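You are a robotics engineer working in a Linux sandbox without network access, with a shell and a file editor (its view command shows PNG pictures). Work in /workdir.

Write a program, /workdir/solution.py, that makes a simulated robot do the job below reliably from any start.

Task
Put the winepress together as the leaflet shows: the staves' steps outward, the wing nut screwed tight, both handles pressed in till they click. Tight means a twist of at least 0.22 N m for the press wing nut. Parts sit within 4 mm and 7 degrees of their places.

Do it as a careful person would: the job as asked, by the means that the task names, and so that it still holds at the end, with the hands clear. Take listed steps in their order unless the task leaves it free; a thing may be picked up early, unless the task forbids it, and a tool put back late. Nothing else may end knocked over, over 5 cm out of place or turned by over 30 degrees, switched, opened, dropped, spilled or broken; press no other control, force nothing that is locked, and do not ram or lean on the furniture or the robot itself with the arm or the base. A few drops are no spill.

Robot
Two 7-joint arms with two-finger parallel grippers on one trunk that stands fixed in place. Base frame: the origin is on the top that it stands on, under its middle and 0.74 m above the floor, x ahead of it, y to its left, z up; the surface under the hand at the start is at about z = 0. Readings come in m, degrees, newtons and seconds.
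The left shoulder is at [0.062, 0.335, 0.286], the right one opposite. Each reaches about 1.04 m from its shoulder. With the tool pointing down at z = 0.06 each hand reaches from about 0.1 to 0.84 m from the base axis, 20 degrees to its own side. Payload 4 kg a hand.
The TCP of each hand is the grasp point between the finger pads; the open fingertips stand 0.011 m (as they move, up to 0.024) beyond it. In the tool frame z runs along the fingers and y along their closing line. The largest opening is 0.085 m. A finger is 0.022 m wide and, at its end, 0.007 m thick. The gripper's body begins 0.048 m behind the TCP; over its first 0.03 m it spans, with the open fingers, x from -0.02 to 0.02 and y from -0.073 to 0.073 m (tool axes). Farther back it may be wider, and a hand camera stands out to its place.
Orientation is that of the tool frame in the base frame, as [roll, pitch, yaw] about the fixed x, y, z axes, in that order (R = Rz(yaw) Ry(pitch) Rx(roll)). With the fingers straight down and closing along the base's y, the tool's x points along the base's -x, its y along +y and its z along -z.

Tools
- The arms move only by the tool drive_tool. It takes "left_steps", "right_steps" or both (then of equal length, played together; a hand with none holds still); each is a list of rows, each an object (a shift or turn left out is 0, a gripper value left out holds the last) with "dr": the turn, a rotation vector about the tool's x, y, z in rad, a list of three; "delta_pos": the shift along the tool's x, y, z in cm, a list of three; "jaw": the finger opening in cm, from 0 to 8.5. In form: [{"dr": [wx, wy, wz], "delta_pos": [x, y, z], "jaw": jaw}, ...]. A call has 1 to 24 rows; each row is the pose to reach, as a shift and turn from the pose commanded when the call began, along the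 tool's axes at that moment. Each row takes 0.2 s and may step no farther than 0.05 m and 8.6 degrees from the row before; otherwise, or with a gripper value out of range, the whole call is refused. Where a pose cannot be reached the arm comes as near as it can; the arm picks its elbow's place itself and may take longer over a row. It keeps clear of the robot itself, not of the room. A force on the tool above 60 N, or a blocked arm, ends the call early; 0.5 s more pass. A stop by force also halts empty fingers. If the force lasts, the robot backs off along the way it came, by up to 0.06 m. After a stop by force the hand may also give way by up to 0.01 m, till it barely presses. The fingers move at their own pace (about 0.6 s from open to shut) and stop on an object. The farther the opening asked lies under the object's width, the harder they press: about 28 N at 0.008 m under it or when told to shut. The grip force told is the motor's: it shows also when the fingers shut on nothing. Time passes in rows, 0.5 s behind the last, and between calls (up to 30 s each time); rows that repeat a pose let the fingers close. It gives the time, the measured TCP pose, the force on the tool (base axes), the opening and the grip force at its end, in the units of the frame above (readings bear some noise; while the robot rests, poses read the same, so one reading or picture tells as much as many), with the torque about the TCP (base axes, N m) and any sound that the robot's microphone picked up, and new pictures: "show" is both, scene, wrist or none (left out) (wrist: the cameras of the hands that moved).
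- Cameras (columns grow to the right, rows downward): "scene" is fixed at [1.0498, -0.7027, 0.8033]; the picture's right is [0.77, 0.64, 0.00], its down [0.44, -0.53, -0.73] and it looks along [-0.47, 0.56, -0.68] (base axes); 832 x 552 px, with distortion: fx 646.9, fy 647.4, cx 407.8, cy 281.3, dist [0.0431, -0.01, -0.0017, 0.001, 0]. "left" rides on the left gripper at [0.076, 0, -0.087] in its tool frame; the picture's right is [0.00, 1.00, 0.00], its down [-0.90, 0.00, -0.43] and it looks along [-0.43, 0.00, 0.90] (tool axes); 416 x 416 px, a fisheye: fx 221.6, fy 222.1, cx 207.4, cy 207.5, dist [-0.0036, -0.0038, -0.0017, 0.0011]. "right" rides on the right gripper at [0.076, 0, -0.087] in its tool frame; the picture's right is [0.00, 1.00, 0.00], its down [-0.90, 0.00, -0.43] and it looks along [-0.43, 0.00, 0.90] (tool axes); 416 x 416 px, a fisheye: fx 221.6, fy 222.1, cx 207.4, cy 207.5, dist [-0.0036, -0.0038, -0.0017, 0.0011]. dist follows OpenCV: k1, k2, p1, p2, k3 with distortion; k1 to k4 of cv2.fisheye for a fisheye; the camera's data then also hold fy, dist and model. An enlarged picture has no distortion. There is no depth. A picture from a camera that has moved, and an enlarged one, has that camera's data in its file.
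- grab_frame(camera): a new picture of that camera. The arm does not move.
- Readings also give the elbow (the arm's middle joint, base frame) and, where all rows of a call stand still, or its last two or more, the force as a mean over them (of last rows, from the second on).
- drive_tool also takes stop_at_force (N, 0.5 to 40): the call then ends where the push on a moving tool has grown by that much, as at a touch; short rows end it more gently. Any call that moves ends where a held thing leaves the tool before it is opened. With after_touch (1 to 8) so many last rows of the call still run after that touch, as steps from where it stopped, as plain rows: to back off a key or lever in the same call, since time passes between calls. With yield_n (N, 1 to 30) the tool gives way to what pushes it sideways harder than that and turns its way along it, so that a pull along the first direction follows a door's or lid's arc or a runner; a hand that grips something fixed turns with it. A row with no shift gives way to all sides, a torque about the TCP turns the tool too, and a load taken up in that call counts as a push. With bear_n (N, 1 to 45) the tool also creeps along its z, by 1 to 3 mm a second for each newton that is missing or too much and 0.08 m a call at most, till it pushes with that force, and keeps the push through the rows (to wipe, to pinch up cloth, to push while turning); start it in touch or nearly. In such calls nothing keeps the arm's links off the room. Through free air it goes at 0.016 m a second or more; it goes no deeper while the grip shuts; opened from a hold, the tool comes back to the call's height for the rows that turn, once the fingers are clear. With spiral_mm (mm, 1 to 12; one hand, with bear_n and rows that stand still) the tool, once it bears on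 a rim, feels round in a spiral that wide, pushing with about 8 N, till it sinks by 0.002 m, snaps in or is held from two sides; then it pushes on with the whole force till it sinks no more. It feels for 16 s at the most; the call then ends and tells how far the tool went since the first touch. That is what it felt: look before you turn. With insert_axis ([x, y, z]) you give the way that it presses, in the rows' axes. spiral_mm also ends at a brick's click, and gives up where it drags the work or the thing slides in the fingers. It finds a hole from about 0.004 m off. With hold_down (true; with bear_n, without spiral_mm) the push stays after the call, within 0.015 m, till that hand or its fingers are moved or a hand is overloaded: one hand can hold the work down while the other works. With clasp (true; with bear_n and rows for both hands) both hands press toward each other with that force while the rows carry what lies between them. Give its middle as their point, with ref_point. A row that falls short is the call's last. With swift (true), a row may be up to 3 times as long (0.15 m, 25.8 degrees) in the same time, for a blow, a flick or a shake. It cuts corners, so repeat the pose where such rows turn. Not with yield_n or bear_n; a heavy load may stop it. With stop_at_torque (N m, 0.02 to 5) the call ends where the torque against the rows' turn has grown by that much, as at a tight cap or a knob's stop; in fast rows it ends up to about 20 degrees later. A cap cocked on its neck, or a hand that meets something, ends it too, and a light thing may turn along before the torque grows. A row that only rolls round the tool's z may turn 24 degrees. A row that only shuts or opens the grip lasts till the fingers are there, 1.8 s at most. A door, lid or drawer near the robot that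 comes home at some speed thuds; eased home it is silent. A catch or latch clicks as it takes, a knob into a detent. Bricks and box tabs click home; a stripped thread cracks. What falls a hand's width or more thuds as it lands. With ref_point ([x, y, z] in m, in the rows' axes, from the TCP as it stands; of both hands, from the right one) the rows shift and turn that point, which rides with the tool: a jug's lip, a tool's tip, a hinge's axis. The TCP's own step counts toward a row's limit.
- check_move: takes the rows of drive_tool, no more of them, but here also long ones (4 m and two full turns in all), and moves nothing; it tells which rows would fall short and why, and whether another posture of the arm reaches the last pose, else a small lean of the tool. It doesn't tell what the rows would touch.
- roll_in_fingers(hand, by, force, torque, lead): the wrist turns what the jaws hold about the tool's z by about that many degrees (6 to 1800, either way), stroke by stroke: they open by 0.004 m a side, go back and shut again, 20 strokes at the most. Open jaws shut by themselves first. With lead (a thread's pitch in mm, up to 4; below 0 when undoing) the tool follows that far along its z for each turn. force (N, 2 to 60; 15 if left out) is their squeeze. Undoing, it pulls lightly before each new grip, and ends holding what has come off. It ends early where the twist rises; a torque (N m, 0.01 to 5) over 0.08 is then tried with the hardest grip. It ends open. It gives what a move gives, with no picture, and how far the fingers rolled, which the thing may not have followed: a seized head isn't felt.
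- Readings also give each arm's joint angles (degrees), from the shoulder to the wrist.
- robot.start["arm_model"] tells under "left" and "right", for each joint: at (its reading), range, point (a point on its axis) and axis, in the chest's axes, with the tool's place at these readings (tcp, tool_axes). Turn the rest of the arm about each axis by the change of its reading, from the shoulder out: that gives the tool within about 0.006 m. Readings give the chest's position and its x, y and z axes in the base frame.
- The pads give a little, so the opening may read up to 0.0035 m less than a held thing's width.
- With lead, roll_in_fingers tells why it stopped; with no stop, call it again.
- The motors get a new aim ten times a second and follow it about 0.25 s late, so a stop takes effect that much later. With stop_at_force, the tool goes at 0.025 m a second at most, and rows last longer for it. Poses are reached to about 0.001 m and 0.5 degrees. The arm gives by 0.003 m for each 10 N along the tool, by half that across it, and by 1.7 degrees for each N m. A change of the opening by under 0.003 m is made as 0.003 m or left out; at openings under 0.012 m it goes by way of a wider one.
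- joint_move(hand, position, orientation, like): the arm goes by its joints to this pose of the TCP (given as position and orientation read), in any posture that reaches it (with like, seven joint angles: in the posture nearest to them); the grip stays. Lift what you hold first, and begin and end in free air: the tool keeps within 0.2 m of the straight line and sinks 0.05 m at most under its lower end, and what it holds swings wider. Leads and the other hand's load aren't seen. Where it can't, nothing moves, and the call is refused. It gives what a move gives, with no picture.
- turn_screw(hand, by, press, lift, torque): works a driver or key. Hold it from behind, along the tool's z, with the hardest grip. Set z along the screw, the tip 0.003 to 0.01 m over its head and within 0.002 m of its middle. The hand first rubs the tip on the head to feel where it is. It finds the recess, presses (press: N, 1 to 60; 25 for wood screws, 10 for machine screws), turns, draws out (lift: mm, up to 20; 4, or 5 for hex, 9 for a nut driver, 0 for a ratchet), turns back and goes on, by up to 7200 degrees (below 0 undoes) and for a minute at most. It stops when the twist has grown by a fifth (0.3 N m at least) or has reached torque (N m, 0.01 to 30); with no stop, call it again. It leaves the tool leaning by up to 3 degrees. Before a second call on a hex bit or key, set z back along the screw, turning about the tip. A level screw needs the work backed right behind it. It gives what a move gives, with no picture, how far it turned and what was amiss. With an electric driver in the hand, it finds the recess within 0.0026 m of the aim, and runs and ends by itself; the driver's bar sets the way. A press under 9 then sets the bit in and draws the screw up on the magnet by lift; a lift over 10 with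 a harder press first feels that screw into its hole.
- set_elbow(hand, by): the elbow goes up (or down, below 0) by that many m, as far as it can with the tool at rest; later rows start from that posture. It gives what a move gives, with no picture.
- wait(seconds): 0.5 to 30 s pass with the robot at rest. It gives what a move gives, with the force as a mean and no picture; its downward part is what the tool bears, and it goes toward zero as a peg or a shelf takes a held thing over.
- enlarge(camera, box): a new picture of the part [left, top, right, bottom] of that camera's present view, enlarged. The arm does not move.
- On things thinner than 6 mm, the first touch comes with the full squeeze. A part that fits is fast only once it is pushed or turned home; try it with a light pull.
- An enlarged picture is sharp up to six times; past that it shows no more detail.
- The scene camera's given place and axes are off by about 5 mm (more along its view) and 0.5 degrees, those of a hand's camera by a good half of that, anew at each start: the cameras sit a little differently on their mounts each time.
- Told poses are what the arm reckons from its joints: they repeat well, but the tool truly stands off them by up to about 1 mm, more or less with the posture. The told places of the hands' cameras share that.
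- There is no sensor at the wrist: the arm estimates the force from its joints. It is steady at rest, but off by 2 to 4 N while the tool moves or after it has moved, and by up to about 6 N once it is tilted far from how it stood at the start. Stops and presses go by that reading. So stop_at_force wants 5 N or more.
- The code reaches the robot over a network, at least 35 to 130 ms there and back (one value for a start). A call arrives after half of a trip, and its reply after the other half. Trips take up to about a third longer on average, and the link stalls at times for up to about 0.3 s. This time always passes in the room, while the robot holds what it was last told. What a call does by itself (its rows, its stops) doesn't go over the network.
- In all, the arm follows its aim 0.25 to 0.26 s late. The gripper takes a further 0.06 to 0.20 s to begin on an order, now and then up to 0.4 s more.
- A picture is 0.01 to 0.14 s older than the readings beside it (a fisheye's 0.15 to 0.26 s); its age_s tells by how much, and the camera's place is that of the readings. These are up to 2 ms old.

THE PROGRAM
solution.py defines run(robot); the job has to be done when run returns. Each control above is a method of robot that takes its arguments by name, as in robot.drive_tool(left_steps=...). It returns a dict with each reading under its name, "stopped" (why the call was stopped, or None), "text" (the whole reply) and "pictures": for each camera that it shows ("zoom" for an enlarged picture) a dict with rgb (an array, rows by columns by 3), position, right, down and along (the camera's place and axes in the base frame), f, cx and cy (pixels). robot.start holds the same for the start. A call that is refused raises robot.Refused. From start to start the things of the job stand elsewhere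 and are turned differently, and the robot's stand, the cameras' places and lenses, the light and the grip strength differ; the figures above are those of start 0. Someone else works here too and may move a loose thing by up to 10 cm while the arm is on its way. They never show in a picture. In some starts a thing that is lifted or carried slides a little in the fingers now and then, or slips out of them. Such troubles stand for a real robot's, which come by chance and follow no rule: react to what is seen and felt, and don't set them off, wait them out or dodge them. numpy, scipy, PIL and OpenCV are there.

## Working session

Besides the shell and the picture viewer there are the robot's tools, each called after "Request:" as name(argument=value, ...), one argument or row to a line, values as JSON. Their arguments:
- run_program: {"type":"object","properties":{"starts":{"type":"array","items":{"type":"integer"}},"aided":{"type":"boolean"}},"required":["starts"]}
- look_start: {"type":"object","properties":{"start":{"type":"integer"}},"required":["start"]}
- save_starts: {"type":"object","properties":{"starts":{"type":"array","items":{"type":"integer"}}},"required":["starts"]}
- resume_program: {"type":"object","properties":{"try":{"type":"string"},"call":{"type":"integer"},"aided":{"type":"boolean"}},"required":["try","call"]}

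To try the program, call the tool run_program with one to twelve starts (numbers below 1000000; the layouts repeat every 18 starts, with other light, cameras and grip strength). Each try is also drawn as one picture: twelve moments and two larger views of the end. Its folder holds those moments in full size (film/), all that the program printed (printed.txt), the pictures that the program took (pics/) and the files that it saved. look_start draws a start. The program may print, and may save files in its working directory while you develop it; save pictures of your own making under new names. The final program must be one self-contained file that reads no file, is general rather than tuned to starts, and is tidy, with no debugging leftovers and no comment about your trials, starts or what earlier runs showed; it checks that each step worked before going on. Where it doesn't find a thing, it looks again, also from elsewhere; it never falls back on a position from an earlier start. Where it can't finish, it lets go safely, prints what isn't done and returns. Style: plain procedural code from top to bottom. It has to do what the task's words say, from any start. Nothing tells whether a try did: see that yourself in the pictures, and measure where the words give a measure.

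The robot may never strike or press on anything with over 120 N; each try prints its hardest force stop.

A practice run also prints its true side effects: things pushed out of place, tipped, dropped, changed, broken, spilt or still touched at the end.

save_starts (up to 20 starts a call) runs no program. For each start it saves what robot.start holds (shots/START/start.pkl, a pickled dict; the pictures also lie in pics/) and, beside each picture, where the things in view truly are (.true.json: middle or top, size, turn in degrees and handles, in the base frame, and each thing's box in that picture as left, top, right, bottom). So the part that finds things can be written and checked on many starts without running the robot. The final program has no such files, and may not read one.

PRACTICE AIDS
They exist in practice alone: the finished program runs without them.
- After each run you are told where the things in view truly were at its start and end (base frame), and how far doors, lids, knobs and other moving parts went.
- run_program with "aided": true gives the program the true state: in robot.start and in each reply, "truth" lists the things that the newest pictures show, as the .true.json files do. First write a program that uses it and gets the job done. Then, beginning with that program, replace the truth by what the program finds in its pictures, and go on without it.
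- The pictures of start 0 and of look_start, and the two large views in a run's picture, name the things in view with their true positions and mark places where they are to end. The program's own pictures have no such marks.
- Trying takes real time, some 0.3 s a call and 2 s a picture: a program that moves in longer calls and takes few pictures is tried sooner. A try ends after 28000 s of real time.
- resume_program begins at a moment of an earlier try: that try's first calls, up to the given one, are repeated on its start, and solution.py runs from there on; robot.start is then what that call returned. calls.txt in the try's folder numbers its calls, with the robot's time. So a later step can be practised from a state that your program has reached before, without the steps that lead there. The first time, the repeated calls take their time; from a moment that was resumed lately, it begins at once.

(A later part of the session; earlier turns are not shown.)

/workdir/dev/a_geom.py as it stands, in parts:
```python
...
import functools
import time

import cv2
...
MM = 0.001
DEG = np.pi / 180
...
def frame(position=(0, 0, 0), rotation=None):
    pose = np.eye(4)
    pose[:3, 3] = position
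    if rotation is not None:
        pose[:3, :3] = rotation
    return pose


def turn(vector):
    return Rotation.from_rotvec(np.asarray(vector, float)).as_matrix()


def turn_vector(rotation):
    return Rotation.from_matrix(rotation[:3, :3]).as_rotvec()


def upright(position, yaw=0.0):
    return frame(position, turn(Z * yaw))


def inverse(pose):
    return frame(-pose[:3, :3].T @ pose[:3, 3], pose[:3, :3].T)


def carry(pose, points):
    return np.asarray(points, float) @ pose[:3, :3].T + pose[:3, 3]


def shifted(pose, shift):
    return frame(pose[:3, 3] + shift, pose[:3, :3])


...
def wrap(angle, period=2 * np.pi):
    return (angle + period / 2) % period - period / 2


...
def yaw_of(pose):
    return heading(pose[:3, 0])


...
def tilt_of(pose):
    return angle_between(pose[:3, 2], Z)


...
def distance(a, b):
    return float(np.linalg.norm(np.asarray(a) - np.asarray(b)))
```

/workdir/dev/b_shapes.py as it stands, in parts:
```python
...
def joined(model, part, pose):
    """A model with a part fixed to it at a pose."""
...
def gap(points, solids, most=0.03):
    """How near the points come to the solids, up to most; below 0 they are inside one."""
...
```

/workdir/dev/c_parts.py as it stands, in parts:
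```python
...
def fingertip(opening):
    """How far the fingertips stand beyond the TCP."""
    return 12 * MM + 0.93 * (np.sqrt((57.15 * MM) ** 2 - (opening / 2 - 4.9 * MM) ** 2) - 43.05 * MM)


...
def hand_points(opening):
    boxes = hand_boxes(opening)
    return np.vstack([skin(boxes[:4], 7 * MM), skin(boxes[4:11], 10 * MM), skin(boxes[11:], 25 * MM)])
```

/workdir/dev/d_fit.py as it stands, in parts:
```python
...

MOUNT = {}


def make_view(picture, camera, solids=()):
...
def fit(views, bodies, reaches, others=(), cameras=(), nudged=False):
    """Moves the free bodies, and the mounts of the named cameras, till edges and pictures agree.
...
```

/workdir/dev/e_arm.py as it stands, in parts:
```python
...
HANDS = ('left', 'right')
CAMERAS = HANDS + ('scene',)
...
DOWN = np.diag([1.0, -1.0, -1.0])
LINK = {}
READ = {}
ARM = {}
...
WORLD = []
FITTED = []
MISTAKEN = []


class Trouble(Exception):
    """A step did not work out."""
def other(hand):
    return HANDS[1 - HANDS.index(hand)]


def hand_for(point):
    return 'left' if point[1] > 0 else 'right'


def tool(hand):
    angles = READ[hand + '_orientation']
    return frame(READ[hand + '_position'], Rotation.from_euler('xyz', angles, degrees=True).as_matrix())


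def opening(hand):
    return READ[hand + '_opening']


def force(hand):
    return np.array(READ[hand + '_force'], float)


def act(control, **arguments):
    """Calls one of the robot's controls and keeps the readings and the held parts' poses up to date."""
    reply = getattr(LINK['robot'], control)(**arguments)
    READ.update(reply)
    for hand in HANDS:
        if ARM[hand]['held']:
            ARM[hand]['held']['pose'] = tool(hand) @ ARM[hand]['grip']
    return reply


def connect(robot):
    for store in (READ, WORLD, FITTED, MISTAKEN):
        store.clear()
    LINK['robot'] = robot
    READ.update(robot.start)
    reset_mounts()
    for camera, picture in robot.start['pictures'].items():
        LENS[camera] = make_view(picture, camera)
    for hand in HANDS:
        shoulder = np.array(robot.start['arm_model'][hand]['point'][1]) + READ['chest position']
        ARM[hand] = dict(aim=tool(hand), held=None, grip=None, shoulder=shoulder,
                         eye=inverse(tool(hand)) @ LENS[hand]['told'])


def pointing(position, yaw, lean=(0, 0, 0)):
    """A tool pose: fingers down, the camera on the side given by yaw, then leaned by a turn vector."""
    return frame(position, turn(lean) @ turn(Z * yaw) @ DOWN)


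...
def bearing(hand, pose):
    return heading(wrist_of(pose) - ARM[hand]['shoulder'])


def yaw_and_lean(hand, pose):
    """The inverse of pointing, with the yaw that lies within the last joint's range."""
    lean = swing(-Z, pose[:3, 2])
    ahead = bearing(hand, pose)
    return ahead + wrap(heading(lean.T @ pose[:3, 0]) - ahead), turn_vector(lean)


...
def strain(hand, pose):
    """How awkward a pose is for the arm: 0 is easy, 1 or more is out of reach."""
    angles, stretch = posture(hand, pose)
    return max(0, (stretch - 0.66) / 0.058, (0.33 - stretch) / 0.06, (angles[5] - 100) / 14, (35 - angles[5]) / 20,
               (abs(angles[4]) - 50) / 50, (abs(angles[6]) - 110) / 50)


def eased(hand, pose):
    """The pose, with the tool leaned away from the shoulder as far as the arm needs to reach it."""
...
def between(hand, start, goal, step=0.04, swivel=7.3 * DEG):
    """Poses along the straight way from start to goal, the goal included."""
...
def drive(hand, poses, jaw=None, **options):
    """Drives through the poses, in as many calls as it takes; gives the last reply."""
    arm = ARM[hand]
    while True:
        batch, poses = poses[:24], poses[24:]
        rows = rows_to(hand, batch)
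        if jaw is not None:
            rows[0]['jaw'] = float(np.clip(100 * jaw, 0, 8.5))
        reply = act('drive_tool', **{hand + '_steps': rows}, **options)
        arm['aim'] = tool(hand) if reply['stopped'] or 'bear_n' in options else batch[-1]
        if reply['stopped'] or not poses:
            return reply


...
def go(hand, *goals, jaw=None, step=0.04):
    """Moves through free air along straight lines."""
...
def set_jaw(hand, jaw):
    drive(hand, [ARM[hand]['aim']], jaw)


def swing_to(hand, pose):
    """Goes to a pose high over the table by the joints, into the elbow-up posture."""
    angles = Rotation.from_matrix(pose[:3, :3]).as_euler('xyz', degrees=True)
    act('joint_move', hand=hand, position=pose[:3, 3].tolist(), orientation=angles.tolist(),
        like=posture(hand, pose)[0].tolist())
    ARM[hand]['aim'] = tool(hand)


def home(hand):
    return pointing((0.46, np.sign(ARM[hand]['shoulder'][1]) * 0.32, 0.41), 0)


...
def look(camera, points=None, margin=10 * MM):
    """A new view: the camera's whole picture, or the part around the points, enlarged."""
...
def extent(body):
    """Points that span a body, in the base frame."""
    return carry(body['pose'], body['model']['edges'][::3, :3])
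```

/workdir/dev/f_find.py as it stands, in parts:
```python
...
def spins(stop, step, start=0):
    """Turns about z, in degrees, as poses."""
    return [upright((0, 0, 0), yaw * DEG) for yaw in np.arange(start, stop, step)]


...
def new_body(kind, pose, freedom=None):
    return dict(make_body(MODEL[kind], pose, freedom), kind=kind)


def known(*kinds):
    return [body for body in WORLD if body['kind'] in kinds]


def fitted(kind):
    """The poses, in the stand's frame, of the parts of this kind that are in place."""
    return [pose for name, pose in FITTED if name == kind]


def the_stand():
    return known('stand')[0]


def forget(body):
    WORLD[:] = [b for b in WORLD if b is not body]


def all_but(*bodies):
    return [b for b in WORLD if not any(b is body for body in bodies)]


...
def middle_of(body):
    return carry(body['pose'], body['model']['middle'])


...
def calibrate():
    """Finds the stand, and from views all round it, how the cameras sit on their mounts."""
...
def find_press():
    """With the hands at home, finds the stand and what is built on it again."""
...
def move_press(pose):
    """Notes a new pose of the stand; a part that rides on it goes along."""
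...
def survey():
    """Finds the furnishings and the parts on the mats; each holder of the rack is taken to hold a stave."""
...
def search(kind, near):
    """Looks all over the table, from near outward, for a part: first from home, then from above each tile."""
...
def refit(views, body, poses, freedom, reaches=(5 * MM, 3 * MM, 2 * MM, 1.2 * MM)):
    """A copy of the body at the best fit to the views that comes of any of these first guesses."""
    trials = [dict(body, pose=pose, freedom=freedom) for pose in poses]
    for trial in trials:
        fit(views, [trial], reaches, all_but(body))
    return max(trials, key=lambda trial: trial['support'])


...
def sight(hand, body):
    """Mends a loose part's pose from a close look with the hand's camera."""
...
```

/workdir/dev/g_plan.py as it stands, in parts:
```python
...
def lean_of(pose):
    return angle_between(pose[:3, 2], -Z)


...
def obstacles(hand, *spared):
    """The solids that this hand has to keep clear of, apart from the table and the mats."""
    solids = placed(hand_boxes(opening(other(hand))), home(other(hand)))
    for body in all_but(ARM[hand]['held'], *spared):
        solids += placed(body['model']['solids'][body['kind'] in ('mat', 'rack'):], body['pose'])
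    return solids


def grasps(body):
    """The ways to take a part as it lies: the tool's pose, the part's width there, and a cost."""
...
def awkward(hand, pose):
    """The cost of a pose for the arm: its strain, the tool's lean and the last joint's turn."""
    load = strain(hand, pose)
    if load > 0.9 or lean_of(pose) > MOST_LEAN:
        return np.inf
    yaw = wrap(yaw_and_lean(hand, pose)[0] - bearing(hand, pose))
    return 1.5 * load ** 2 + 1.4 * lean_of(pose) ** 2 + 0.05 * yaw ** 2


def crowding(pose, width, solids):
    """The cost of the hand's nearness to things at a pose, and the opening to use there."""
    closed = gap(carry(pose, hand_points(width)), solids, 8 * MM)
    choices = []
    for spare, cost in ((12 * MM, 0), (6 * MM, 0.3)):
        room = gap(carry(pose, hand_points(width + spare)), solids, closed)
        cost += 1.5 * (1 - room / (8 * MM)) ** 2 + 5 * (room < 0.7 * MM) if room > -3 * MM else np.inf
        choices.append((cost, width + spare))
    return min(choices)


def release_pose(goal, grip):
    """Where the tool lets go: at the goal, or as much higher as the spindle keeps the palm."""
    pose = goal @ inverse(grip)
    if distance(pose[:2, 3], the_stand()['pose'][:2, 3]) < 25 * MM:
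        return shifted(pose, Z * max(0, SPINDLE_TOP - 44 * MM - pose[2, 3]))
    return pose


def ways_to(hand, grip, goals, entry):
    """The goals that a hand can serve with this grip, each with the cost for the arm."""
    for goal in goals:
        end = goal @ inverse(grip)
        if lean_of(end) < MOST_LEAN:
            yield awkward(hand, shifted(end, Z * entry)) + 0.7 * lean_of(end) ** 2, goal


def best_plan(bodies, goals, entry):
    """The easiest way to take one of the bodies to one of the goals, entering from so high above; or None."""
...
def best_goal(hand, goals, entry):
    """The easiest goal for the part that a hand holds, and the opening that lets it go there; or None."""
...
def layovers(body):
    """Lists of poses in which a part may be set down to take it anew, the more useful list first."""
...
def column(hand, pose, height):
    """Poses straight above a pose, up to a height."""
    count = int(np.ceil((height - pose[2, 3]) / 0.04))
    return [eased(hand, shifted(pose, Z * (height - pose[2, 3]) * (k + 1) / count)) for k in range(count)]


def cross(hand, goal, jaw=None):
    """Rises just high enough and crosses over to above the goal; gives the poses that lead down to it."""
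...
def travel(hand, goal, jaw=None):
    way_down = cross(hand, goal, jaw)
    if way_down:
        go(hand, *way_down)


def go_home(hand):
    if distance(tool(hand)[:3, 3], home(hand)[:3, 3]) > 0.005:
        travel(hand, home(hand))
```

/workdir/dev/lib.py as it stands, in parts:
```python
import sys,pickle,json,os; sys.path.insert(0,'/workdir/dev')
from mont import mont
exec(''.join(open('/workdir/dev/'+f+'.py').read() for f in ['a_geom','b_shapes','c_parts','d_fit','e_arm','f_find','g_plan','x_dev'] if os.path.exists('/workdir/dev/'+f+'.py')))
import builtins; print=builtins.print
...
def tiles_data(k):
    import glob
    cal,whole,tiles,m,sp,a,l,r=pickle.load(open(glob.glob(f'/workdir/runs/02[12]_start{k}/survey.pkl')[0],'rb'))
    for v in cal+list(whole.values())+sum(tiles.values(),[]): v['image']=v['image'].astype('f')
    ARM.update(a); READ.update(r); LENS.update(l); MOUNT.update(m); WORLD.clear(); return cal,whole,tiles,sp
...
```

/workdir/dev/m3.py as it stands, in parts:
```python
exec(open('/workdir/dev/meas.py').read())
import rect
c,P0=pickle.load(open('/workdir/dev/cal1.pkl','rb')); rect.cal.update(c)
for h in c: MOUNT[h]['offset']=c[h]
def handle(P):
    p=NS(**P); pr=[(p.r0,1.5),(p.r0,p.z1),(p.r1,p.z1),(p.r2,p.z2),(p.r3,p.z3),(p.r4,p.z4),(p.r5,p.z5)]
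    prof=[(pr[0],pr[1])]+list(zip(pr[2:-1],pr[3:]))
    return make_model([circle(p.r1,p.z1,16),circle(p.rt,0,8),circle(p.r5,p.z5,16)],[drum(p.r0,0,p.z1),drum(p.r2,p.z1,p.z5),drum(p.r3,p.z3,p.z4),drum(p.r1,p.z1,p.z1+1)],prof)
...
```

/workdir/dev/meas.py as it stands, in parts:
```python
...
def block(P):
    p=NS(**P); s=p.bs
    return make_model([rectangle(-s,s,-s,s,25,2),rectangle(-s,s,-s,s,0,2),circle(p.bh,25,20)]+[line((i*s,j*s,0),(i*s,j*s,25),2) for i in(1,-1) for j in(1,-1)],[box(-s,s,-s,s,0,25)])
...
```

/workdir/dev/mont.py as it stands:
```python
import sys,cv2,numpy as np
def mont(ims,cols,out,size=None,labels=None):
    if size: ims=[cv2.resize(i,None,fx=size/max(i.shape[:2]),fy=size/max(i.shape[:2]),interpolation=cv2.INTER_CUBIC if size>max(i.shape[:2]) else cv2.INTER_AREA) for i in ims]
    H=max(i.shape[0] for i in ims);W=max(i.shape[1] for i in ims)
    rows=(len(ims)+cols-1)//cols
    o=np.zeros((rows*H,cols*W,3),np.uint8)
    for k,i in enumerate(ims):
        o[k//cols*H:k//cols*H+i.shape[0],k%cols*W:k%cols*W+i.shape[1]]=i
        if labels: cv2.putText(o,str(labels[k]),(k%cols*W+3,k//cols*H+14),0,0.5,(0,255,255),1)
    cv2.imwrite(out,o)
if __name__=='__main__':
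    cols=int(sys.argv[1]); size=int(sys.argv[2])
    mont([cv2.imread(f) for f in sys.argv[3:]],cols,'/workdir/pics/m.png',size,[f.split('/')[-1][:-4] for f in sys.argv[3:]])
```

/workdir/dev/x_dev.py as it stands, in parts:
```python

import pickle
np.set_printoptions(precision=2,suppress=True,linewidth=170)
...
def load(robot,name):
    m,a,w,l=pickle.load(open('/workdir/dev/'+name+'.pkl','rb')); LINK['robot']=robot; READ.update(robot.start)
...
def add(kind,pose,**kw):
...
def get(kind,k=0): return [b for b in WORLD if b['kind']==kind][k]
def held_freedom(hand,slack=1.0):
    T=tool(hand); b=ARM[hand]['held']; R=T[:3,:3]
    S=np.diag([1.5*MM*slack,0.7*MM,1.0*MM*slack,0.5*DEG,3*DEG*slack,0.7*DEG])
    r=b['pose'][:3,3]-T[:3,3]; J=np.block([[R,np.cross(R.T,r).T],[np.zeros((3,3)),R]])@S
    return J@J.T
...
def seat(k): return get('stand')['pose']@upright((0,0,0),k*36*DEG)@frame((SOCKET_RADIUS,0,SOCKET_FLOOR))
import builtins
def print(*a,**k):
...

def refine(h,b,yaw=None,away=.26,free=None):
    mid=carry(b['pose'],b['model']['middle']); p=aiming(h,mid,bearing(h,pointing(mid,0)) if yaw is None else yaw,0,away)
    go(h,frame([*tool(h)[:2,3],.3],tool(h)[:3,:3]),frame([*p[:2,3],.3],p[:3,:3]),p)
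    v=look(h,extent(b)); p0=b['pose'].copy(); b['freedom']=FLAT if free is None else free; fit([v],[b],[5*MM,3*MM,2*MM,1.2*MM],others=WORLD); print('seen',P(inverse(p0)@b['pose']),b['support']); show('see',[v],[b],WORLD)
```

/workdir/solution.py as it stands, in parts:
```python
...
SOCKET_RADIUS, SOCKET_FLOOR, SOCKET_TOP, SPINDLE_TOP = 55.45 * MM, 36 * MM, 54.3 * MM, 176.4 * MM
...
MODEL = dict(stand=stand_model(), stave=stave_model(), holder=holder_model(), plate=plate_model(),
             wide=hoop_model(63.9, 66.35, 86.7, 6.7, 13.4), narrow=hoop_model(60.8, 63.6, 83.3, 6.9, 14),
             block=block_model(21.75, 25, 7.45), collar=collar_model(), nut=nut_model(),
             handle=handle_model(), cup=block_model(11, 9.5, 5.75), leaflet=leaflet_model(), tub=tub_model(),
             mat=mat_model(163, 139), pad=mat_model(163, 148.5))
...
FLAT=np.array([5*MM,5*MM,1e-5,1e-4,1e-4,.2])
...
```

```bash
cd /workdir; cat > dev/h_task.py <<'E'


# ---------------------------------------------------------------- taking and setting down

def lower(hand, goal):
    """Feels its way to a pose, slowly at both ends; tells whether it got there without a touch."""
    poses = between(hand, ARM[hand]['aim'], goal, 2.5 * MM)
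    if len(poses) > 10:
        poses = poses[:6] + poses[6:-3:4] + poses[-3:]
    return not drive(hand, poses, stop_at_force=8)['stopped']


def take(plan):
    hand, body = plan['hand'], plan['body']
    travel(hand, shifted(plan['start'], 0.025 * Z), plan['jaw'])
    if not lower(hand, plan['start']) and distance(tool(hand)[:3, 3], plan['start'][:3, 3]) > 2 * MM:
        raise Trouble(f'the fingers met something on their way to the {NAME[body["kind"]]}')
    set_jaw(hand, 0)
    if abs(opening(hand) - plan['width']) > 4 * MM:
        set_jaw(hand, max(plan['jaw'], opening(hand) + 8 * MM))
        raise Trouble(f'the fingers missed the {NAME[body["kind"]]}')
    ARM[hand].update(held=body, grip=plan['grip'], width=opening(hand))
    go(hand, shifted(ARM[hand]['aim'], 0.025 * Z), step=0.01)


def let_go(hand, jaw):
    ARM[hand]['held'] = None
    set_jaw(hand, jaw)
    go(hand, *column(hand, ARM[hand]['aim'], ARM[hand]['aim'][2, 3] + 0.04))


def play_in_fingers(hand, slack):
    """The spread of a held part's pose: it can slide along the pads and swivel between them."""
    axes = tool(hand)[:3, :3]
    lever = ARM[hand]['held']['pose'][:3, 3] - carry(tool(hand), 0.018 * Z)
    spread = np.diag([1.5 * MM * slack, 0.7 * MM, MM * slack, 0.5 * DEG, 3 * DEG * slack, 0.7 * DEG])
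    effect = np.block([[axes, np.cross(axes.T, lever).T], [np.zeros((3, 3)), axes]]) @ spread
    return effect @ effect.T


def slid_poses(hand):
    """Poses that a held part may have come to in the fingers."""
    body, pads = ARM[hand]['held'], tool(hand) @ frame(0.018 * Z)
    poses = [shifted(pads @ frame(rotation=turn(Y * angle * DEG)) @ inverse(pads) @ body['pose'], -Z * drop * MM)
             for angle in (0, -8, 8, -16, 16, -26, 26) for drop in (0, 6)]
    if body['kind'] == 'stave':
        poses.append(body['pose'] @ upright((-6.2 * MM, 0, 0), np.pi))
    return poses


def watch(hand, cameras, target=None):
    """Sees how a held part sits in the fingers and, given a point on the press, where the press stands."""
    body, stand = ARM[hand]['held'], the_stand()
    around = [] if target is None else [target + 0.045 * way for way in (X, -X, Y, -Y, -Z)]
    views = [look(camera, np.vstack([extent(body)] + around)) for camera in cameras]
    part = refit(views, body, [body['pose']], play_in_fingers(hand, 1), FINE)
    if part['support'] < 0.72:
        moved = refit(views, body, slid_poses(hand), play_in_fingers(hand, 2))
        part = moved if moved['support'] > part['support'] + 0.05 else part
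    if target is not None:
        fit_with_press(views, body, part)
    if part['support'] < 0.45:
        raise Trouble(f'the {NAME[body["kind"]]} cannot be made out in the fingers')
    body['pose'] = part['pose']
    ARM[hand]['grip'] = inverse(tool(hand)) @ part['pose']


def fit_with_press(views, body, part):
    """Fits part, a copy of the body, together with the press, and notes where the press stands."""
    stand = the_stand()
    press = dict(stand, freedom=FLAT * (0.4, 0.4, 30, 1, 1, 0.15))
    fit(views, [part, press], FINE, all_but(body, stand), nudged=True)
    if press['support'] < 0.5:
        raise Trouble('the press is not where it was')
    move_press(upright(press['pose'][:3, 3] * (1, 1, 0), yaw_of(press['pose'])))
    part['pose'] = shifted(part['pose'], -Z * press['pose'][2, 3])


def set_down(hand, goals):
    """Puts a held part down on a mat, at the easiest of the goals."""
    arm = ARM[hand]
    choice = best_goal(hand, goals, 0.01)
    if not choice:
        return False
    goal, jaw = choice
    travel(hand, shifted(goal @ inverse(arm['grip']), 0.03 * Z))
    watch(hand, (hand, 'scene'))
    go(hand, shifted(goal @ inverse(arm['grip']), 0.012 * Z))
    lower(hand, shifted(goal @ inverse(arm['grip']), -1.5 * MM * Z))
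    let_go(hand, jaw)
    return True


def put_aside(hand):
    body = ARM[hand]['held']
    if not any(set_down(hand, goals) for goals in layovers(body)):
        raise Trouble(f'there is no room to put the {NAME[body["kind"]]} down')


# ---------------------------------------------------------------- building the press

ORDER = ['stave'] * 10 + ['wide', 'narrow', 'plate', 'block', 'block', 'collar', 'nut', 'handle', 'handle']
# Heights over the table: where a part comes to rest when it is put on, and where it first meets the press.
SEAT = dict(wide=76 * MM, narrow=114 * MM, plate=54.5 * MM, block=99.5 * MM, collar=149.5 * MM, nut=169.8 * MM)
NUT_SEAT = 158.4 * MM
MOUTH = dict(stave=SOCKET_TOP, wide=STAVE_TOP, narrow=STAVE_TOP, handle=NUT_SEAT + 15.8 * MM)
NUT_PITCH = 1.75 * MM
TIGHT = 0.55


def seats(kind):
    """The poses that the next part of a kind may take, and how far above them it enters the press."""
    stand = the_stand()['pose']
    if kind == 'stave':
        places = [spin @ frame((SOCKET_RADIUS, 0, SOCKET_FLOOR)) for spin in spins(360, 36)]
    elif kind == 'handle':
        places = [fitted('nut')[0] @ frame((x * MM, 0, 5.9 * MM)) for x in (-46, 46)]
    else:
        places = [frame(Z * (SEAT[kind] + 25 * MM * len(fitted(kind))))]
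    places = [stand @ p for p in places if all(distance(p[:3, 3], q[:3, 3]) > 0.015 for q in fitted(kind))]
    if kind == 'stave':
        shoulder = ARM[hand_for(np.mean([middle_of(b) for b in known('stave')], 0))]['shoulder']
        places = [max(places, key=lambda place: distance(place[:3, 3], shoulder))]
    goals = [upright(p[:3, 3], yaw_of(p)) @ spin for p in places for spin in spins(360, SYMMETRY[kind])]
    return goals, MOUTH.get(kind, SPINDLE_TOP) - goals[0][2, 3]


def choose(bodies):
    """A plan for one of the bodies: straight to its seat or, if that is too awkward, to a layover."""
    goals, entry = seats(bodies[0]['kind'])
    plan = best_plan(bodies, goals, entry + 7 * MM)
    if plan and plan['cost'] < 5:
        return plan
    for body in bodies[:2]:
        for goals in layovers(body):
            relay = best_plan([body], goals, 0.01)
            if relay and (not plan or relay['cost'] + 3 < plan['cost']):
                return dict(relay, layovers=goals)
    if not plan:
        raise Trouble(f'no grip was found for the {NAME[bodies[0]["kind"]]}')
    return plan


def fetch(kind):
    """Gets a part into a hand, gripped so that it can go to its seat; gives the hand."""
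    for _ in range(4):
        if not known(kind):
            search(kind, LINK.get('last', the_stand()['pose'][:3, 3]))
        plan = choose(known(kind))
        LINK['last'] = middle_of(plan['body'])
        travel(plan['hand'], eased(plan['hand'], shifted(plan['start'], 0.05 * Z)), plan['jaw'])
        sight(plan['hand'], plan['body'])
        plan = choose([plan['body']])
        take(plan)
        if 'layovers' not in plan:
            return plan['hand']
        if not set_down(plan['hand'], plan['layovers']):
            put_aside(plan['hand'])
    raise Trouble(f'the {NAME[kind]} could not be gripped the right way')


def push_in(hand, end):
    """Lowers the held part to the tool pose end, feeling round if it catches; tells whether it got there."""
    arm = ARM[hand]
    lower(hand, shifted(end, -2 * MM * Z))
    if tool(hand)[2, 3] - end[2, 3] > 3 * MM:
        drive(hand, [arm['aim']] * 2, bear_n=8, spiral_mm=4, insert_axis=(-arm['aim'][2, :3]).tolist())
        if tool(hand)[2, 3] - end[2, 3] > MM:
            lower(hand, shifted(arm['aim'], Z * (end[2, 3] - 2 * MM - arm['aim'][2, 3])))
    return tool(hand)[2, 3] - end[2, 3] < 3 * MM


def insert(hand):
    """Puts the held part into its seat and lets it go; gives that seat in the stand's frame."""
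    arm, stand = ARM[hand], the_stand()
    kind = arm['held']['kind']
    goals, entry = seats(kind)
    choice = best_goal(hand, goals, entry + 7 * MM)
    if not choice:
        put_aside(hand)
        raise Trouble(f'the {NAME[kind]} sat awry in the fingers')
    seat, jaw = inverse(stand['pose']) @ choice[0], choice[1]

    def above(height):
        pose = shifted(stand['pose'] @ seat @ inverse(arm['grip']), Z * (entry + height))
        if strain(hand, pose) > 1 or np.linalg.norm(turn_vector(inverse(planned) @ pose)) > 30 * DEG:
            raise Trouble(f'the {NAME[kind]} has turned in the fingers')
        return pose

    planned, mouth = choice[0] @ inverse(arm['grip']), choice[0][:3, 3] + Z * entry
    cross(hand, above(7 * MM))
    watch(hand, ('scene', other(hand)), mouth)
    for attempt in range(3):
        go(hand, *column(hand, above(7 * MM), arm['aim'][2, 3])[::-1], above(7 * MM))
        watch(hand, CAMERAS if attempt or kind in ('wide', 'narrow', 'handle') else (hand, 'scene'), mouth)
        go(hand, above(3.5 * MM))
        if push_in(hand, release_pose(stand['pose'] @ seat, arm['grip'])):
            let_go(hand, jaw)
            return seat
    raise Trouble(f'the {NAME[kind]} would not go in')


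def check_seat(hand, body, seat):
    """Makes sure by sight that a part sits in its seat; from then on it rides with the press."""
    stand = the_stand()
    freedom = LOOSE * (0.4, 0.4, 0.7, 0.3, 0.3, 0.2)
    for cameras, heights in (((hand, 'scene'), (0,)), (CAMERAS, (0, 6, 12, 18))):
        body['pose'] = stand['pose'] @ seat
        views = [look(camera, extent(body), 20 * MM) for camera in cameras]
        part = refit(views, body, [shifted(body['pose'], Z * h * MM) for h in heights], freedom, FINE)
        fit_with_press(views, body, part)
        body['pose'] = part['pose']
        miss = inverse(stand['pose'] @ seat) @ part['pose']
        if part['support'] > 0.5 and np.linalg.norm(miss[:3, 3]) < 3.3 * MM and tilt_of(miss) < 5 * DEG:
            body['riding'] = True
            return
        go_home(hand)
    raise Trouble(f'the {NAME[body["kind"]]} is not seated')


def twist(hand):
    return READ[hand + '_torque'][2]


def turn_nut(hand, angle, step, **options):
    """Turns the gripped nut clockwise by rows of step; tells whether the torque stopped it."""
    start = ARM[hand]['aim']
    poses = [start @ frame(Z * a * NUT_PITCH / (2 * np.pi), turn(Z * a)) for a in np.arange(step, angle + DEG / 2, step)]
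    return bool(drive(hand, poses, **options)['stopped'])


def tighten(hand, angle):
    """Turns the nut slowly, through about the angle at most; tells whether it got tight."""
    end = yaw_and_lean(hand, tool(hand))[0] - angle
    while yaw_and_lean(hand, tool(hand))[0] > end:
        if turn_nut(hand, 20 * DEG, DEG, stop_at_torque=0.35) or twist(hand) > 0.35:
            for _ in range(7):
                drive(hand, [ARM[hand]['aim'] @ frame(rotation=turn(Z * 0.8 * DEG))] * 3)
                if twist(hand) > TIGHT and act('wait', seconds=0.5) and twist(hand) > TIGHT:
                    return True
    return False


def see_nut(hand, nut):
    views = [look(hand, extent(nut)), look('scene', extent(the_stand()))]
    freedom = np.array([MM, MM, MM, 0.01, 0.01, 0.2])
    part = refit(views, nut, [nut['pose']], freedom)
    if part['support'] < 0.8:
        part = refit(views, nut, [nut['pose'] @ spin for spin in spins(180, 12)], freedom)
    fit_with_press(views, nut, part)
    if part['support'] < 0.5:
        raise Trouble('the wing nut is not to be seen')
    nut['pose'] = upright(part['pose'][:3, 3], yaw_of(part['pose']))


def screw_nut(nut):
    """Runs the nut down by half turns, gripping its hub between the wings, and tightens it."""
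    hand = min(HANDS, key=lambda h: strain(h, pointing(nut['pose'][:3, 3] + 0.05 * Z, 0)) + 0.1 * (h != 'left'))
    stopped = False
    for _ in range(26):
        hub = nut['pose'][:3, 3] + 26.5 * MM * Z
        ahead = bearing(hand, pointing(hub, 0))
        wings = 60 * DEG + wrap(yaw_of(nut['pose']) - ahead - 60 * DEG, np.pi)
        start = pointing(hub, ahead + wings)
        travel(hand, shifted(start, 0.012 * Z), 44 * MM)
        if not lower(hand, start):
            raise Trouble('the fingers came down on the wing nut')
        set_jaw(hand, 0)
        if abs(opening(hand) - 32 * MM) > 2.5 * MM:
            set_jaw(hand, opening(hand) + 10 * MM)
            raise Trouble('the fingers missed the hub of the wing nut')
        angle = min(180 * DEG, wings + 90 * DEG)
        if stopped or nut['pose'][2, 3] < NUT_SEAT + 1.5 * MM:
            tight, stopped = tighten(hand, angle - 10 * DEG), False
        else:
            tight, stopped = False, turn_nut(hand, angle, 10 * DEG, stop_at_torque=0.6)
        nut['pose'] = shifted(tool(hand), -26.5 * MM * Z) @ frame(rotation=DOWN) @ upright((0, 0, 0), 24 * DEG * tight)
        set_jaw(hand, 44 * MM)
        go(hand, shifted(ARM[hand]['aim'], 0.03 * Z))
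        see_nut(hand, nut)
        if tight and nut['pose'][2, 3] < NUT_SEAT + 1.5 * MM:
            return
    raise Trouble('the wing nut did not get tight')


def press_handle(handle):
    """Presses a handle home with the shut fingers, harder step by step till it clicks."""
    top = carry(handle['pose'], 51.5 * MM * Z)
    hand = min(HANDS, key=lambda h: distance(ARM[h]['shoulder'], top) + 0.1 * (ARM[h]['aim'][2, 3] > 0.4))
    pose = eased(hand, pointing(top + 0.05 * Z, bearing(hand, pointing(top, 0))))
    pose = frame(top + 5 * MM * Z, pose[:3, :3]) @ frame(-Z * fingertip(0))
    travel(hand, shifted(pose, 0.015 * Z), 0)
    go(hand, pose)
    idle = force(hand)[2]
    for depth in np.arange(3, 60, 2.5) * MM:
        clicked = 'snap' in HEARD
        reply = drive(hand, [shifted(pose, -Z * depth)] * 3)
        if clicked or reply['stopped'] or force(hand)[2] - idle > 50 or tool(hand)[2, 3] < pose[2, 3] - 0.011:
            break
    go(hand, shifted(pose, 0.015 * Z), step=0.015)
    if 'snap' not in HEARD:
        raise Trouble('the handle did not click')


def add_part(kind):
    """Brings the next part to its place on the press and makes it fast."""
    stand = the_stand()
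    holding = [hand for hand in HANDS if ARM[hand]['held']]
    riding = [body for body in known(kind) if body.get('riding')]
    if riding:
        body = riding[0]
    else:
        hand = holding[0] if holding else fetch(kind)
        body = ARM[hand]['held']
        HEARD.clear()
        check_seat(hand, body, insert(hand))
    if kind == 'nut':
        screw_nut(body)
    if kind == 'handle' and 'snap' not in HEARD:
        press_handle(body)
    place = inverse(stand['pose']) @ body['pose']
    forget(body)
    FITTED.append((kind, place))
    stand['model'] = joined(stand['model'], body['model'], place)


def withdraw():
    for hand in sorted(HANDS, key=lambda h: tool(h)[2, 3]):
        ARM[hand]['aim'] = tool(hand)
        go_home(hand)


def build(kind):
    """Adds one part; after a mishap it steps back, looks at the press again and tries anew."""
    for attempt in range(8):
        try:
            if attempt:
                withdraw()
                find_press()
            for hand in HANDS:
                if ARM[hand]['held'] and attempt % 3 == 2:
                    put_aside(hand)
            return add_part(kind)
        except Trouble as trouble:
            print(f'Trying again: {trouble}.')
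    raise Trouble(f'the {NAME[kind]} could not be fitted')


def run(robot):
    connect(robot)
    try:
        for hand in HANDS:
            drive(hand, [shifted(tool(hand), Z * share * (0.42 - tool(hand)[2, 3])) for share in np.arange(1, 6) / 5])
        for hand in HANDS:
            swing_to(hand, home(hand))
        calibrate()
        survey()
        for kind in ORDER:
            build(kind)
    except (Trouble, robot.Refused) as trouble:
        left = [NAME[kind] for kind in ORDER[len(FITTED):]]
        print(f'Stopped: {trouble}. Not done: {", ".join(left)}.')
    for hand in HANDS:
        try:
            if ARM[hand]['held']:
                put_aside(hand)
            go_home(hand)
        except (Trouble, robot.Refused) as trouble:
            print(f'The {hand} hand could not be cleared: {trouble}.')
E
python3 - <<'E'
s=open('/workdir/dev/e_arm.py').read()
s=s.replace("MISTAKEN = []\n","MISTAKEN = []\nHEARD = set()\n")
s=s.replace("(READ, WORLD, FITTED, MISTAKEN)","(LINK, READ, WORLD, FITTED, MISTAKEN, HEARD)")
s=s.replace('''    READ.update(reply)
''','''    READ.update(reply)
    for line_of_text in reply['text'].splitlines():
        if line_of_text.startswith('heard'):
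            HEARD.update(re.findall('[a-z]+', line_of_text))
''')
s=s.replace('''        if reply['stopped'] or not poses:
            return reply
''','''        if arm['held'] and opening(hand) < arm['width'] - 5 * MM:
            lost, arm['held'] = arm['held'], None
            forget(lost)
            LINK['last'] = middle_of(lost)
            raise Trouble(f'the {NAME[lost["kind"]]} slipped out of the fingers')
        if reply['stopped'] or not poses:
            return reply
''')
open('/workdir/dev/e_arm.py','w').write(s)
s=open('/workdir/dev/a_geom.py').read()
s=s.replace("import time\n","import re\n")
open('/workdir/dev/a_geom.py','w').write(s)
s=open('/workdir/dev/d_fit.py').read()
s=s.replace("MOUNT = {}\n","MOUNT = {}\nFINE = (3 * MM, 2 * MM, 1.2 * MM)\n")
open('/workdir/dev/d_fit.py','w').write(s)
s=open('/workdir/dev/lib.py').read()
s=s.replace("'g_plan','x_dev'","'g_plan','h_task','x_dev'").replace("import sys,pickle","import time,sys,pickle")
open('/workdir/dev/lib.py','w').write(s)
E
sed -i 's/^import pickle$/import pickle,time/' dev/x_dev.py
python3 - <<'E'
s=open('/workdir/dev/x_dev.py').read()
i=s.index('def held_freedom'); j=s.index('import builtins'); k=s.index('def refine')
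s=s[:i]+s[j:k]
open('/workdir/dev/x_dev.py','w').write(s)
E
cat > /tmp/p1.py <<'E'
exec(open('/workdir/dev/lib.py').read())
def setup(k):
    cal,whole,tiles,sp=tiles_data(k); w,m=pickle.load(open(f'/workdir/dev/world{k}.pkl','rb')); FITTED.clear()
    WORLD[:]=[dict(b,model=MODEL[b['kind']]) for b in w if b['kind']!='stave']
    r=known('rack')[0]; WORLD.extend(new_body('stave', r['pose'] @ frame((x * MM, y * MM, MAT_TOP))) for x, y in HOLDERS)
    for h in HANDS: ARM[h].update(aim=home(h),held=None)
def desc(p):
    h=p['hand']; e=p['goal']@inverse(p['grip'])
    return f"{h[0]}{p['cost']:.1f}"+(f"/L{lean_of(p['start'])/DEG:.0f},{lean_of(e)/DEG:.0f}" if lean_of(p['start'])+lean_of(e)>.1 else '')+(f"/w{p['width']*1000:.0f}" if p['body']['kind']=='stave' and p['width']>.012 else '')+('R' if 'layovers' in p else '')+(f"/c{p['crowding']:.1f}" if p['crowding']>.5 else '')
if __name__=='__main__':
  for k in map(int,sys.argv[1:]):
    setup(k); t0=time.time(); out=[]
    for kind in ORDER:
        for n in range(3):
            try: p=choose(known(kind))
            except Trouble as t: out.append(str(t)); p=None; break
            out.append((kind[:2] if kind!='stave' else '')+':'*(kind!='stave')+desc(p)); p['body']['pose']=p['goal']
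            if 'layovers' not in p: break
        if not p: break
        st=the_stand(); place=inverse(st['pose'])@p['goal']
        if kind=='nut': place=upright(Z*NUT_SEAT,k*1.1)
        forget(p['body']); FITTED.append((kind,place)); st['model']=joined(st['model'],p['body']['model'],place)
    print(k,' '.join(out),round(time.time()-t0),flush=True)
E
python3 /tmp/p1.py 0 4
```

```text
0 r1.2/w24 r1.7/L24,24 r1.7/L24,24 r1.7/L24,24 r1.9/L24,24 r1.9/L12,12 r1.9/L12,12 r1.7/L24,24 r1.8/L24,24 r2.0/L12,12 wi:l0.8/L12,12 na:l0.8/L12,12 pl:r0.5 bl:r0.3 bl:r0.4 co:r1.4/L12,12 nu:l0.5 ha:l2.8/L39,45 ha:r3.1/L36,45 9
4 r1.3/L12,12/w24 r2.0/L24,24 r1.7/L24,24 r1.7/L24,24 r1.6/L24,24 r1.8/L24,24 r1.7/L24,24 r2.1/L12,12 r1.8/L24,24 r2.1/L12,12 wi:l0.8/L12,12 na:l0.7 pl:r0.8/L12,12 bl:r0.8/L12,12 bl:r0.6/L12,12 co:r1.6/L13,12 nu:l0.4/L11,0 ha:l0.2 ha:l1.8R/c1.0 ha:l0.2R ha:l0.2R 8
```

```bash
cd /workdir; cat > /tmp/p2.py <<'E'
exec(open('/tmp/p1.py').read().split("if __name__")[0])
setup(0); st=the_stand()
for k in (1,9): st['model']=joined(st['model'],MODEL['stave'],upright((0,0,0),k*36*DEG)@frame((SOCKET_RADIUS,0,SOCKET_FLOOR)))
def rows(kind,goal):
    b=known(kind)[0]; S=obstacles('right',b); seen=set()
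    for start,w,c in grasps(b):
        g=inverse(start)@b['pose']; e=release_pose(st['pose']@goal,g); key=(round(lean_of(e)/DEG),round(w*1000),round(c,2))
        if key in seen: continue
        seen.add(key)
        print(kind,key,[round(gap(carry(e,hand_points(w+s)),S)*1000,1) for s in (0,.006,.012)],[round(gap(carry(start,hand_points(w+s)),S)*1000,1) for s in (0,.006,.012)])
rows('stave',frame((SOCKET_RADIUS,0,SOCKET_FLOOR)))
for k in (0,2,3,4,5,6,7,8): st['model']=joined(st['model'],MODEL['stave'],upright((0,0,0),k*36*DEG)@frame((SOCKET_RADIUS,0,SOCKET_FLOOR)))
for kind,z in (('wide',76),('narrow',114),('plate',54.5),('block',99.5),('block',124.5),('collar',149.5),('nut',169.8)):
    rows(kind,frame(Z*z*MM)); st['model']=joined(st['model'],MODEL[kind],frame(Z*z*MM))
E
python3 /tmp/p2.py
```

```text
stave (24, 11, 0.0) [np.float64(1.8), np.float64(1.3), np.float64(3.1)] [np.float64(12.9), np.float64(12.6), np.float64(12.5)]
stave (12, 11, 0.0) [np.float64(1.6), np.float64(1.4), np.float64(0.5)] [np.float64(19.1), np.float64(18.9), np.float64(19.0)]
stave (0, 11, 0.0) [np.float64(2.2), np.float64(0.3), np.float64(-1.2)] [np.float64(26.0), np.float64(24.3), np.float64(23.1)]
stave (24, 24, 1.0) [np.float64(-4.0), np.float64(-5.1), np.float64(-4.4)] [np.float64(15.8), np.float64(14.8), np.float64(13.0)]
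stave (12, 24, 1.0) [np.float64(-4.1), np.float64(-5.0), np.float64(-4.2)] [np.float64(16.1), np.float64(14.4), np.float64(13.0)]
stave (0, 24, 1.0) [np.float64(-3.6), np.float64(-5.4), np.float64(-4.3)] [np.float64(16.8), np.float64(14.4), np.float64(13.0)]
stave (24, 14, 2.0) [np.float64(-3.7), np.float64(-4.8), np.float64(-3.3)] [np.float64(6.0), np.float64(6.1), np.float64(6.2)]
stave (12, 14, 2.0) [np.float64(-4.2), np.float64(-4.8), np.float64(-5.1)] [np.float64(15.1), np.float64(14.4), np.float64(12.0)]
stave (0, 14, 2.0) [np.float64(-1.3), np.float64(-1.8), np.float64(-1.5)] [np.float64(17.0), np.float64(14.4), np.float64(11.9)]
stave (24, 24, 2.0) [np.float64(-4.5), np.float64(-6.2), np.float64(-6.0)] [np.float64(2.6), np.float64(2.8), np.float64(2.7)]
stave (12, 24, 2.0) [np.float64(-5.1), np.float64(-6.6), np.float64(-6.5)] [np.float64(0.6), np.float64(-0.8), np.float64(0.0)]
stave (0, 24, 2.0) [np.float64(-4.8), np.float64(-6.6), np.float64(-5.4)] [np.float64(0.1), np.float64(-1.5), np.float64(-2.2)]
wide (24, 13, 0.0) [np.float64(-4.9), np.float64(-4.3), np.float64(-4.5)] [30.0, 30.0, 30.0]
wide (12, 13, np.float64(0.0)) [np.float64(-4.9), np.float64(-3.4), np.float64(-3.4)] [30.0, 30.0, 30.0]
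wide (0, 13, np.float64(0.01)) [np.float64(2.5), np.float64(2.2), np.float64(2.2)] [30.0, 30.0, 30.0]
wide (12, 13, np.float64(0.01)) [np.float64(6.4), np.float64(6.6), np.float64(6.9)] [30.0, 30.0, 30.0]
wide (0, 13, 0.0) [np.float64(2.3), np.float64(2.1), np.float64(2.0)] [30.0, 30.0, 30.0]
narrow (24, 14, np.float64(0.02)) [np.float64(3.0), np.float64(3.0), np.float64(3.1)] [30.0, 30.0, 30.0]
narrow (12, 14, np.float64(0.02)) [np.float64(5.6), np.float64(5.7), np.float64(5.7)] [np.float64(23.6), np.float64(23.6), np.float64(23.6)]
narrow (0, 14, np.float64(0.04)) [np.float64(4.8), np.float64(4.8), np.float64(4.8)] [np.float64(23.2), np.float64(23.2), np.float64(23.2)]
narrow (12, 14, np.float64(0.03)) [np.float64(6.5), np.float64(6.7), np.float64(7.0)] [np.float64(29.3), np.float64(29.3), np.float64(29.3)]
narrow (24, 14, np.float64(0.03)) [np.float64(8.3), np.float64(8.4), np.float64(8.5)] [30.0, 30.0, 30.0]
narrow (24, 14, 0.0) [np.float64(3.0), np.float64(3.0), np.float64(2.9)] [np.float64(13.7), np.float64(13.5), np.float64(13.4)]
narrow (12, 14, 0.0) [np.float64(5.4), np.float64(5.6), np.float64(5.7)] [np.float64(13.7), np.float64(13.3), np.float64(12.8)]
narrow (0, 14, 0.0) [np.float64(4.9), np.float64(4.9), np.float64(4.9)] [np.float64(13.2), np.float64(12.9), np.float64(12.6)]
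plate (24, 30, 0.0) [np.float64(3.7), np.float64(3.5), np.float64(3.9)] [30.0, 30.0, 30.0]
plate (12, 30, 0.0) [np.float64(5.3), np.float64(5.3), np.float64(5.3)] [30.0, 30.0, 30.0]
plate (0, 30, 0.0) [np.float64(4.4), np.float64(4.4), np.float64(4.4)] [30.0, 30.0, 30.0]
block (24, 44, 0.0) [np.float64(7.7), np.float64(5.1), np.float64(3.8)] [np.float64(1.3), np.float64(1.3), np.float64(1.3)]
block (12, 44, 0.0) [np.float64(8.1), np.float64(8.1), np.float64(6.2)] [np.float64(17.6), np.float64(17.6), np.float64(17.6)]
block (0, 44, 0.0) [np.float64(6.3), np.float64(6.3), np.float64(6.2)] [np.float64(19.8), np.float64(19.5), np.float64(19.3)]
block (24, 44, 0.0) [np.float64(12.1), np.float64(9.2), np.float64(9.2)] [np.float64(1.3), np.float64(1.3), np.float64(1.3)]
block (12, 44, 0.0) [np.float64(12.1), np.float64(9.2), np.float64(9.1)] [np.float64(17.6), np.float64(17.6), np.float64(17.6)]
block (0, 44, 0.0) [np.float64(12.0), np.float64(9.2), np.float64(8.6)] [np.float64(19.8), np.float64(19.5), np.float64(19.3)]
collar (24, 38, 0.0) [np.float64(1.4), np.float64(2.1), np.float64(3.2)] [np.float64(14.0), np.float64(13.5), np.float64(12.9)]
collar (12, 38, 0.0) [np.float64(1.5), np.float64(2.3), np.float64(3.2)] [np.float64(20.5), np.float64(20.6), np.float64(21.0)]
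collar (0, 38, 0.0) [np.float64(1.5), np.float64(2.3), np.float64(3.3)] [np.float64(24.3), np.float64(21.7), np.float64(22.4)]
nut (24, 32, 0.0) [np.float64(9.6), np.float64(12.6), np.float64(15.6)] [30.0, 30.0, 30.0]
nut (12, 32, 0.0) [np.float64(9.6), np.float64(12.6), np.float64(15.6)] [30.0, 30.0, 30.0]
nut (0, 32, 0.0) [np.float64(9.6), np.float64(12.6), np.float64(15.6)] [30.0, 30.0, 30.0]
```

```bash
cd /workdir; python3 - <<'E'
s=open('/workdir/dev/g_plan.py').read()
s=s.replace("return 1.5 * load ** 2 + 1.4 * lean_of(pose) ** 2 + 0.05 * yaw ** 2","return 1.5 * load ** 2 + 1.1 * lean_of(pose) + 0.05 * yaw ** 2")
s=s.replace("+ 0.7 * lean_of(end) ** 2, goal","+ 0.5 * lean_of(end), goal")
s=s.replace("""    closed = gap(carry(pose, hand_points(width)), solids, 8 * MM)
    choices = []
    for spare, cost in ((12 * MM, 0), (6 * MM, 0.3)):
        room = gap(carry(pose, hand_points(width + spare)), solids, closed)
        cost += 1.5 * (1 - room / (8 * MM)) ** 2 + 5 * (room < 0.7 * MM) if room > -3 * MM else np.inf
""","""    closed = gap(carry(pose, hand_points(width)), solids, 6 * MM)
    choices = []
    for spare, cost in ((12 * MM, 0), (6 * MM, 0.2)):
        room = gap(carry(pose, hand_points(width + spare)), solids, closed)
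        cost += np.interp(room / MM, (-3, -0.7, 0, 2.5, 6), (9, 5, 0.8, 0.3, 0), left=np.inf)
""")
open('/workdir/dev/g_plan.py','w').write(s)
E
(python3 /tmp/p1.py 0 1 2 3 4 5 6 7 > /tmp/o1 &  python3 /tmp/p1.py 8 9 10 11 13 14 16 17 > /tmp/o2; wait); cat /tmp/o1 /tmp/o2
```

```text
0 r1.2/w24 r1.4 r1.4 r1.4 r1.4 r1.4 r1.4 r1.4 r1.5 r1.5 wi:l1.0 na:l0.7 pl:r0.3 bl:r0.2 bl:r0.4 co:r1.3/L12,12 nu:l0.5 ha:l2.8/L39,45 ha:r3.1/L29,52 5
1 r1.2/w24 r1.5 r1.4 r1.4 r1.4 r1.4 r1.4 r1.4 r1.5 r1.5 wi:l0.7 na:l0.5 pl:r0.3 bl:r0.2 bl:r0.9/L4,12 co:r0.9 nu:l0.5 ha:l3.1/L30,52 ha:l3.1/L39,45/c0.6 6
2 r1.2/w24 r1.4 r1.4 r1.4 r1.4 r1.4 r1.4 r1.4 r1.4 r1.5 wi:l0.9 na:l1.1 pl:r0.7 bl:r0.5/L13,0 bl:r0.8 co:l1.4 nu:l0.3 ha:l0.3 ha:l0.7 8
3 r1.2/w24 r1.4 r1.4 r1.4 r1.4 r1.4 r1.4 r1.4 r1.4 r1.5 wi:l0.8 na:l1.0 pl:r0.4 bl:r0.2 bl:r0.3 co:l1.4 nu:l0.5 ha:r3.9/L28,52 ha:l9.7/L40,45/c6.4 6
4 r1.8/L12,12/w24 r2.2/L24,24 r1.7/L12,12 r1.8/L12,12 r1.6 r1.5 r1.4 r1.5 r1.5 r1.9 wi:l0.9 na:l0.6 pl:r1.1/L12,12 bl:r0.8 bl:r0.8 co:r1.3 nu:l0.6/L11,0 ha:l0.2 ha:r4.7/L54,30/c0.6 6
5 r1.6/w24 r1.8/L12,12 r1.5 r1.5 r1.4 r1.4 r1.4 r1.4 r1.5 r1.5 wi:l0.9 na:l1.0 pl:r0.5 bl:r0.4 bl:r0.4 co:r1.4/L12,12 nu:l0.6 ha:l3.1/L39,45 ha:l3.6/L40,45 5
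6 r1.2/w24 r1.4 r1.4 r1.4 r1.4 r1.4 r1.4 r1.4 r1.5 r1.5 wi:l1.0 na:l0.8 pl:r0.3 bl:r0.2 bl:r0.3 co:r1.2 nu:l0.5 ha:l3.3/L30,52 ha:l0.3R ha:l0.3R ha:l0.3R 6
7 r1.2/w24 r1.4 r1.4 r1.4 r1.4 r1.4 r1.4 r1.4 r1.4 r1.5 wi:l0.9 na:r1.1 pl:r0.8/L12,12 bl:r0.6 bl:r0.8/L12,12 co:r1.4/L12,12 nu:l0.5/L7,0 ha:l2.6/L54,30 ha:r3.3/L31,52 6
8 r1.5/w24 r1.7 r1.5 r1.4 r1.4 r1.4 r1.4 r1.4 r1.4 r1.5 wi:l0.7 na:l0.9 pl:r0.4 bl:r0.3 bl:r0.3 co:r1.2 nu:l0.4 ha:l3.9/L29,52 ha:l1.6/L2,6R ha:r3.4/L47,38 5
9 r1.2/w24 r1.4 r1.4 r1.4 r1.4 r1.4 r1.4 r1.4 r1.4 r1.5 wi:l0.9 na:l0.7 pl:r0.3 bl:r0.3 bl:r1.0/L6,12 co:r1.3/L13,12 nu:l0.5/L11,0 ha:l0.2 ha:r3.4/L30,52 8
10 r1.2/w24 r1.4 r1.4 r1.4 r1.4 r1.4 r1.4 r1.4 r1.4 r1.5 wi:l0.9 na:l1.1/L12,12 pl:r0.5 bl:r0.3 bl:r0.6/L14,0 co:r1.4/L13,12 nu:l0.6 ha:l0.3 ha:r0.9 7
11 r1.2/w24 r1.4 r1.4 r1.4 r1.4 r1.4 r1.4 r1.4 r1.4 r1.5 wi:l0.6 na:l0.4 pl:r0.4 bl:r0.3 bl:r0.3 co:r1.3/L13,12 nu:l0.5 ha:l2.6/L54,30 ha:r3.8/L38,45 6
13 r1.3/w24 r1.6 r1.4 r1.4 r1.4 r1.4 r1.4 r1.4 r1.5 r1.5 wi:l0.7 na:l0.8 pl:r0.3 bl:r0.2 bl:r0.3 co:r1.4/L12,12 nu:l1.2/L23,12 ha:l0.4 ha:l2.7/L32,52 6
14 r1.2/w24 r1.4 r1.4 r1.4 r1.4 r1.4 r1.4 r1.4 r1.5 r1.5 wi:l0.7 na:l0.6 pl:r0.3 bl:r0.3 bl:r0.3 co:r1.3/L12,12 nu:l0.6/L7,0 ha:l2.7/L39,45 ha:l4.1/L31,52 6
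16 r1.6/w24 r1.9/L12,12 r1.5 r1.5 r1.4 r1.4 r1.4 r1.4 r1.4 r1.6 wi:l0.9 na:l0.7 pl:r0.5 bl:r0.3 bl:r0.3 co:r1.2 nu:l0.6/L9,0 ha:l2.6/L53,30 ha:l2.9/L55,30 6
17 r1.5/w24 r1.8 r1.5 r1.4 r1.4 r1.4 r1.4 r1.5 r1.4 r1.5 wi:l0.9 na:l1.0 pl:r0.4 bl:r0.3 bl:r0.4 co:l1.4 nu:l0.4 ha:l3.0/L53,30 ha:l4.1/L55,30/c0.9 6
```

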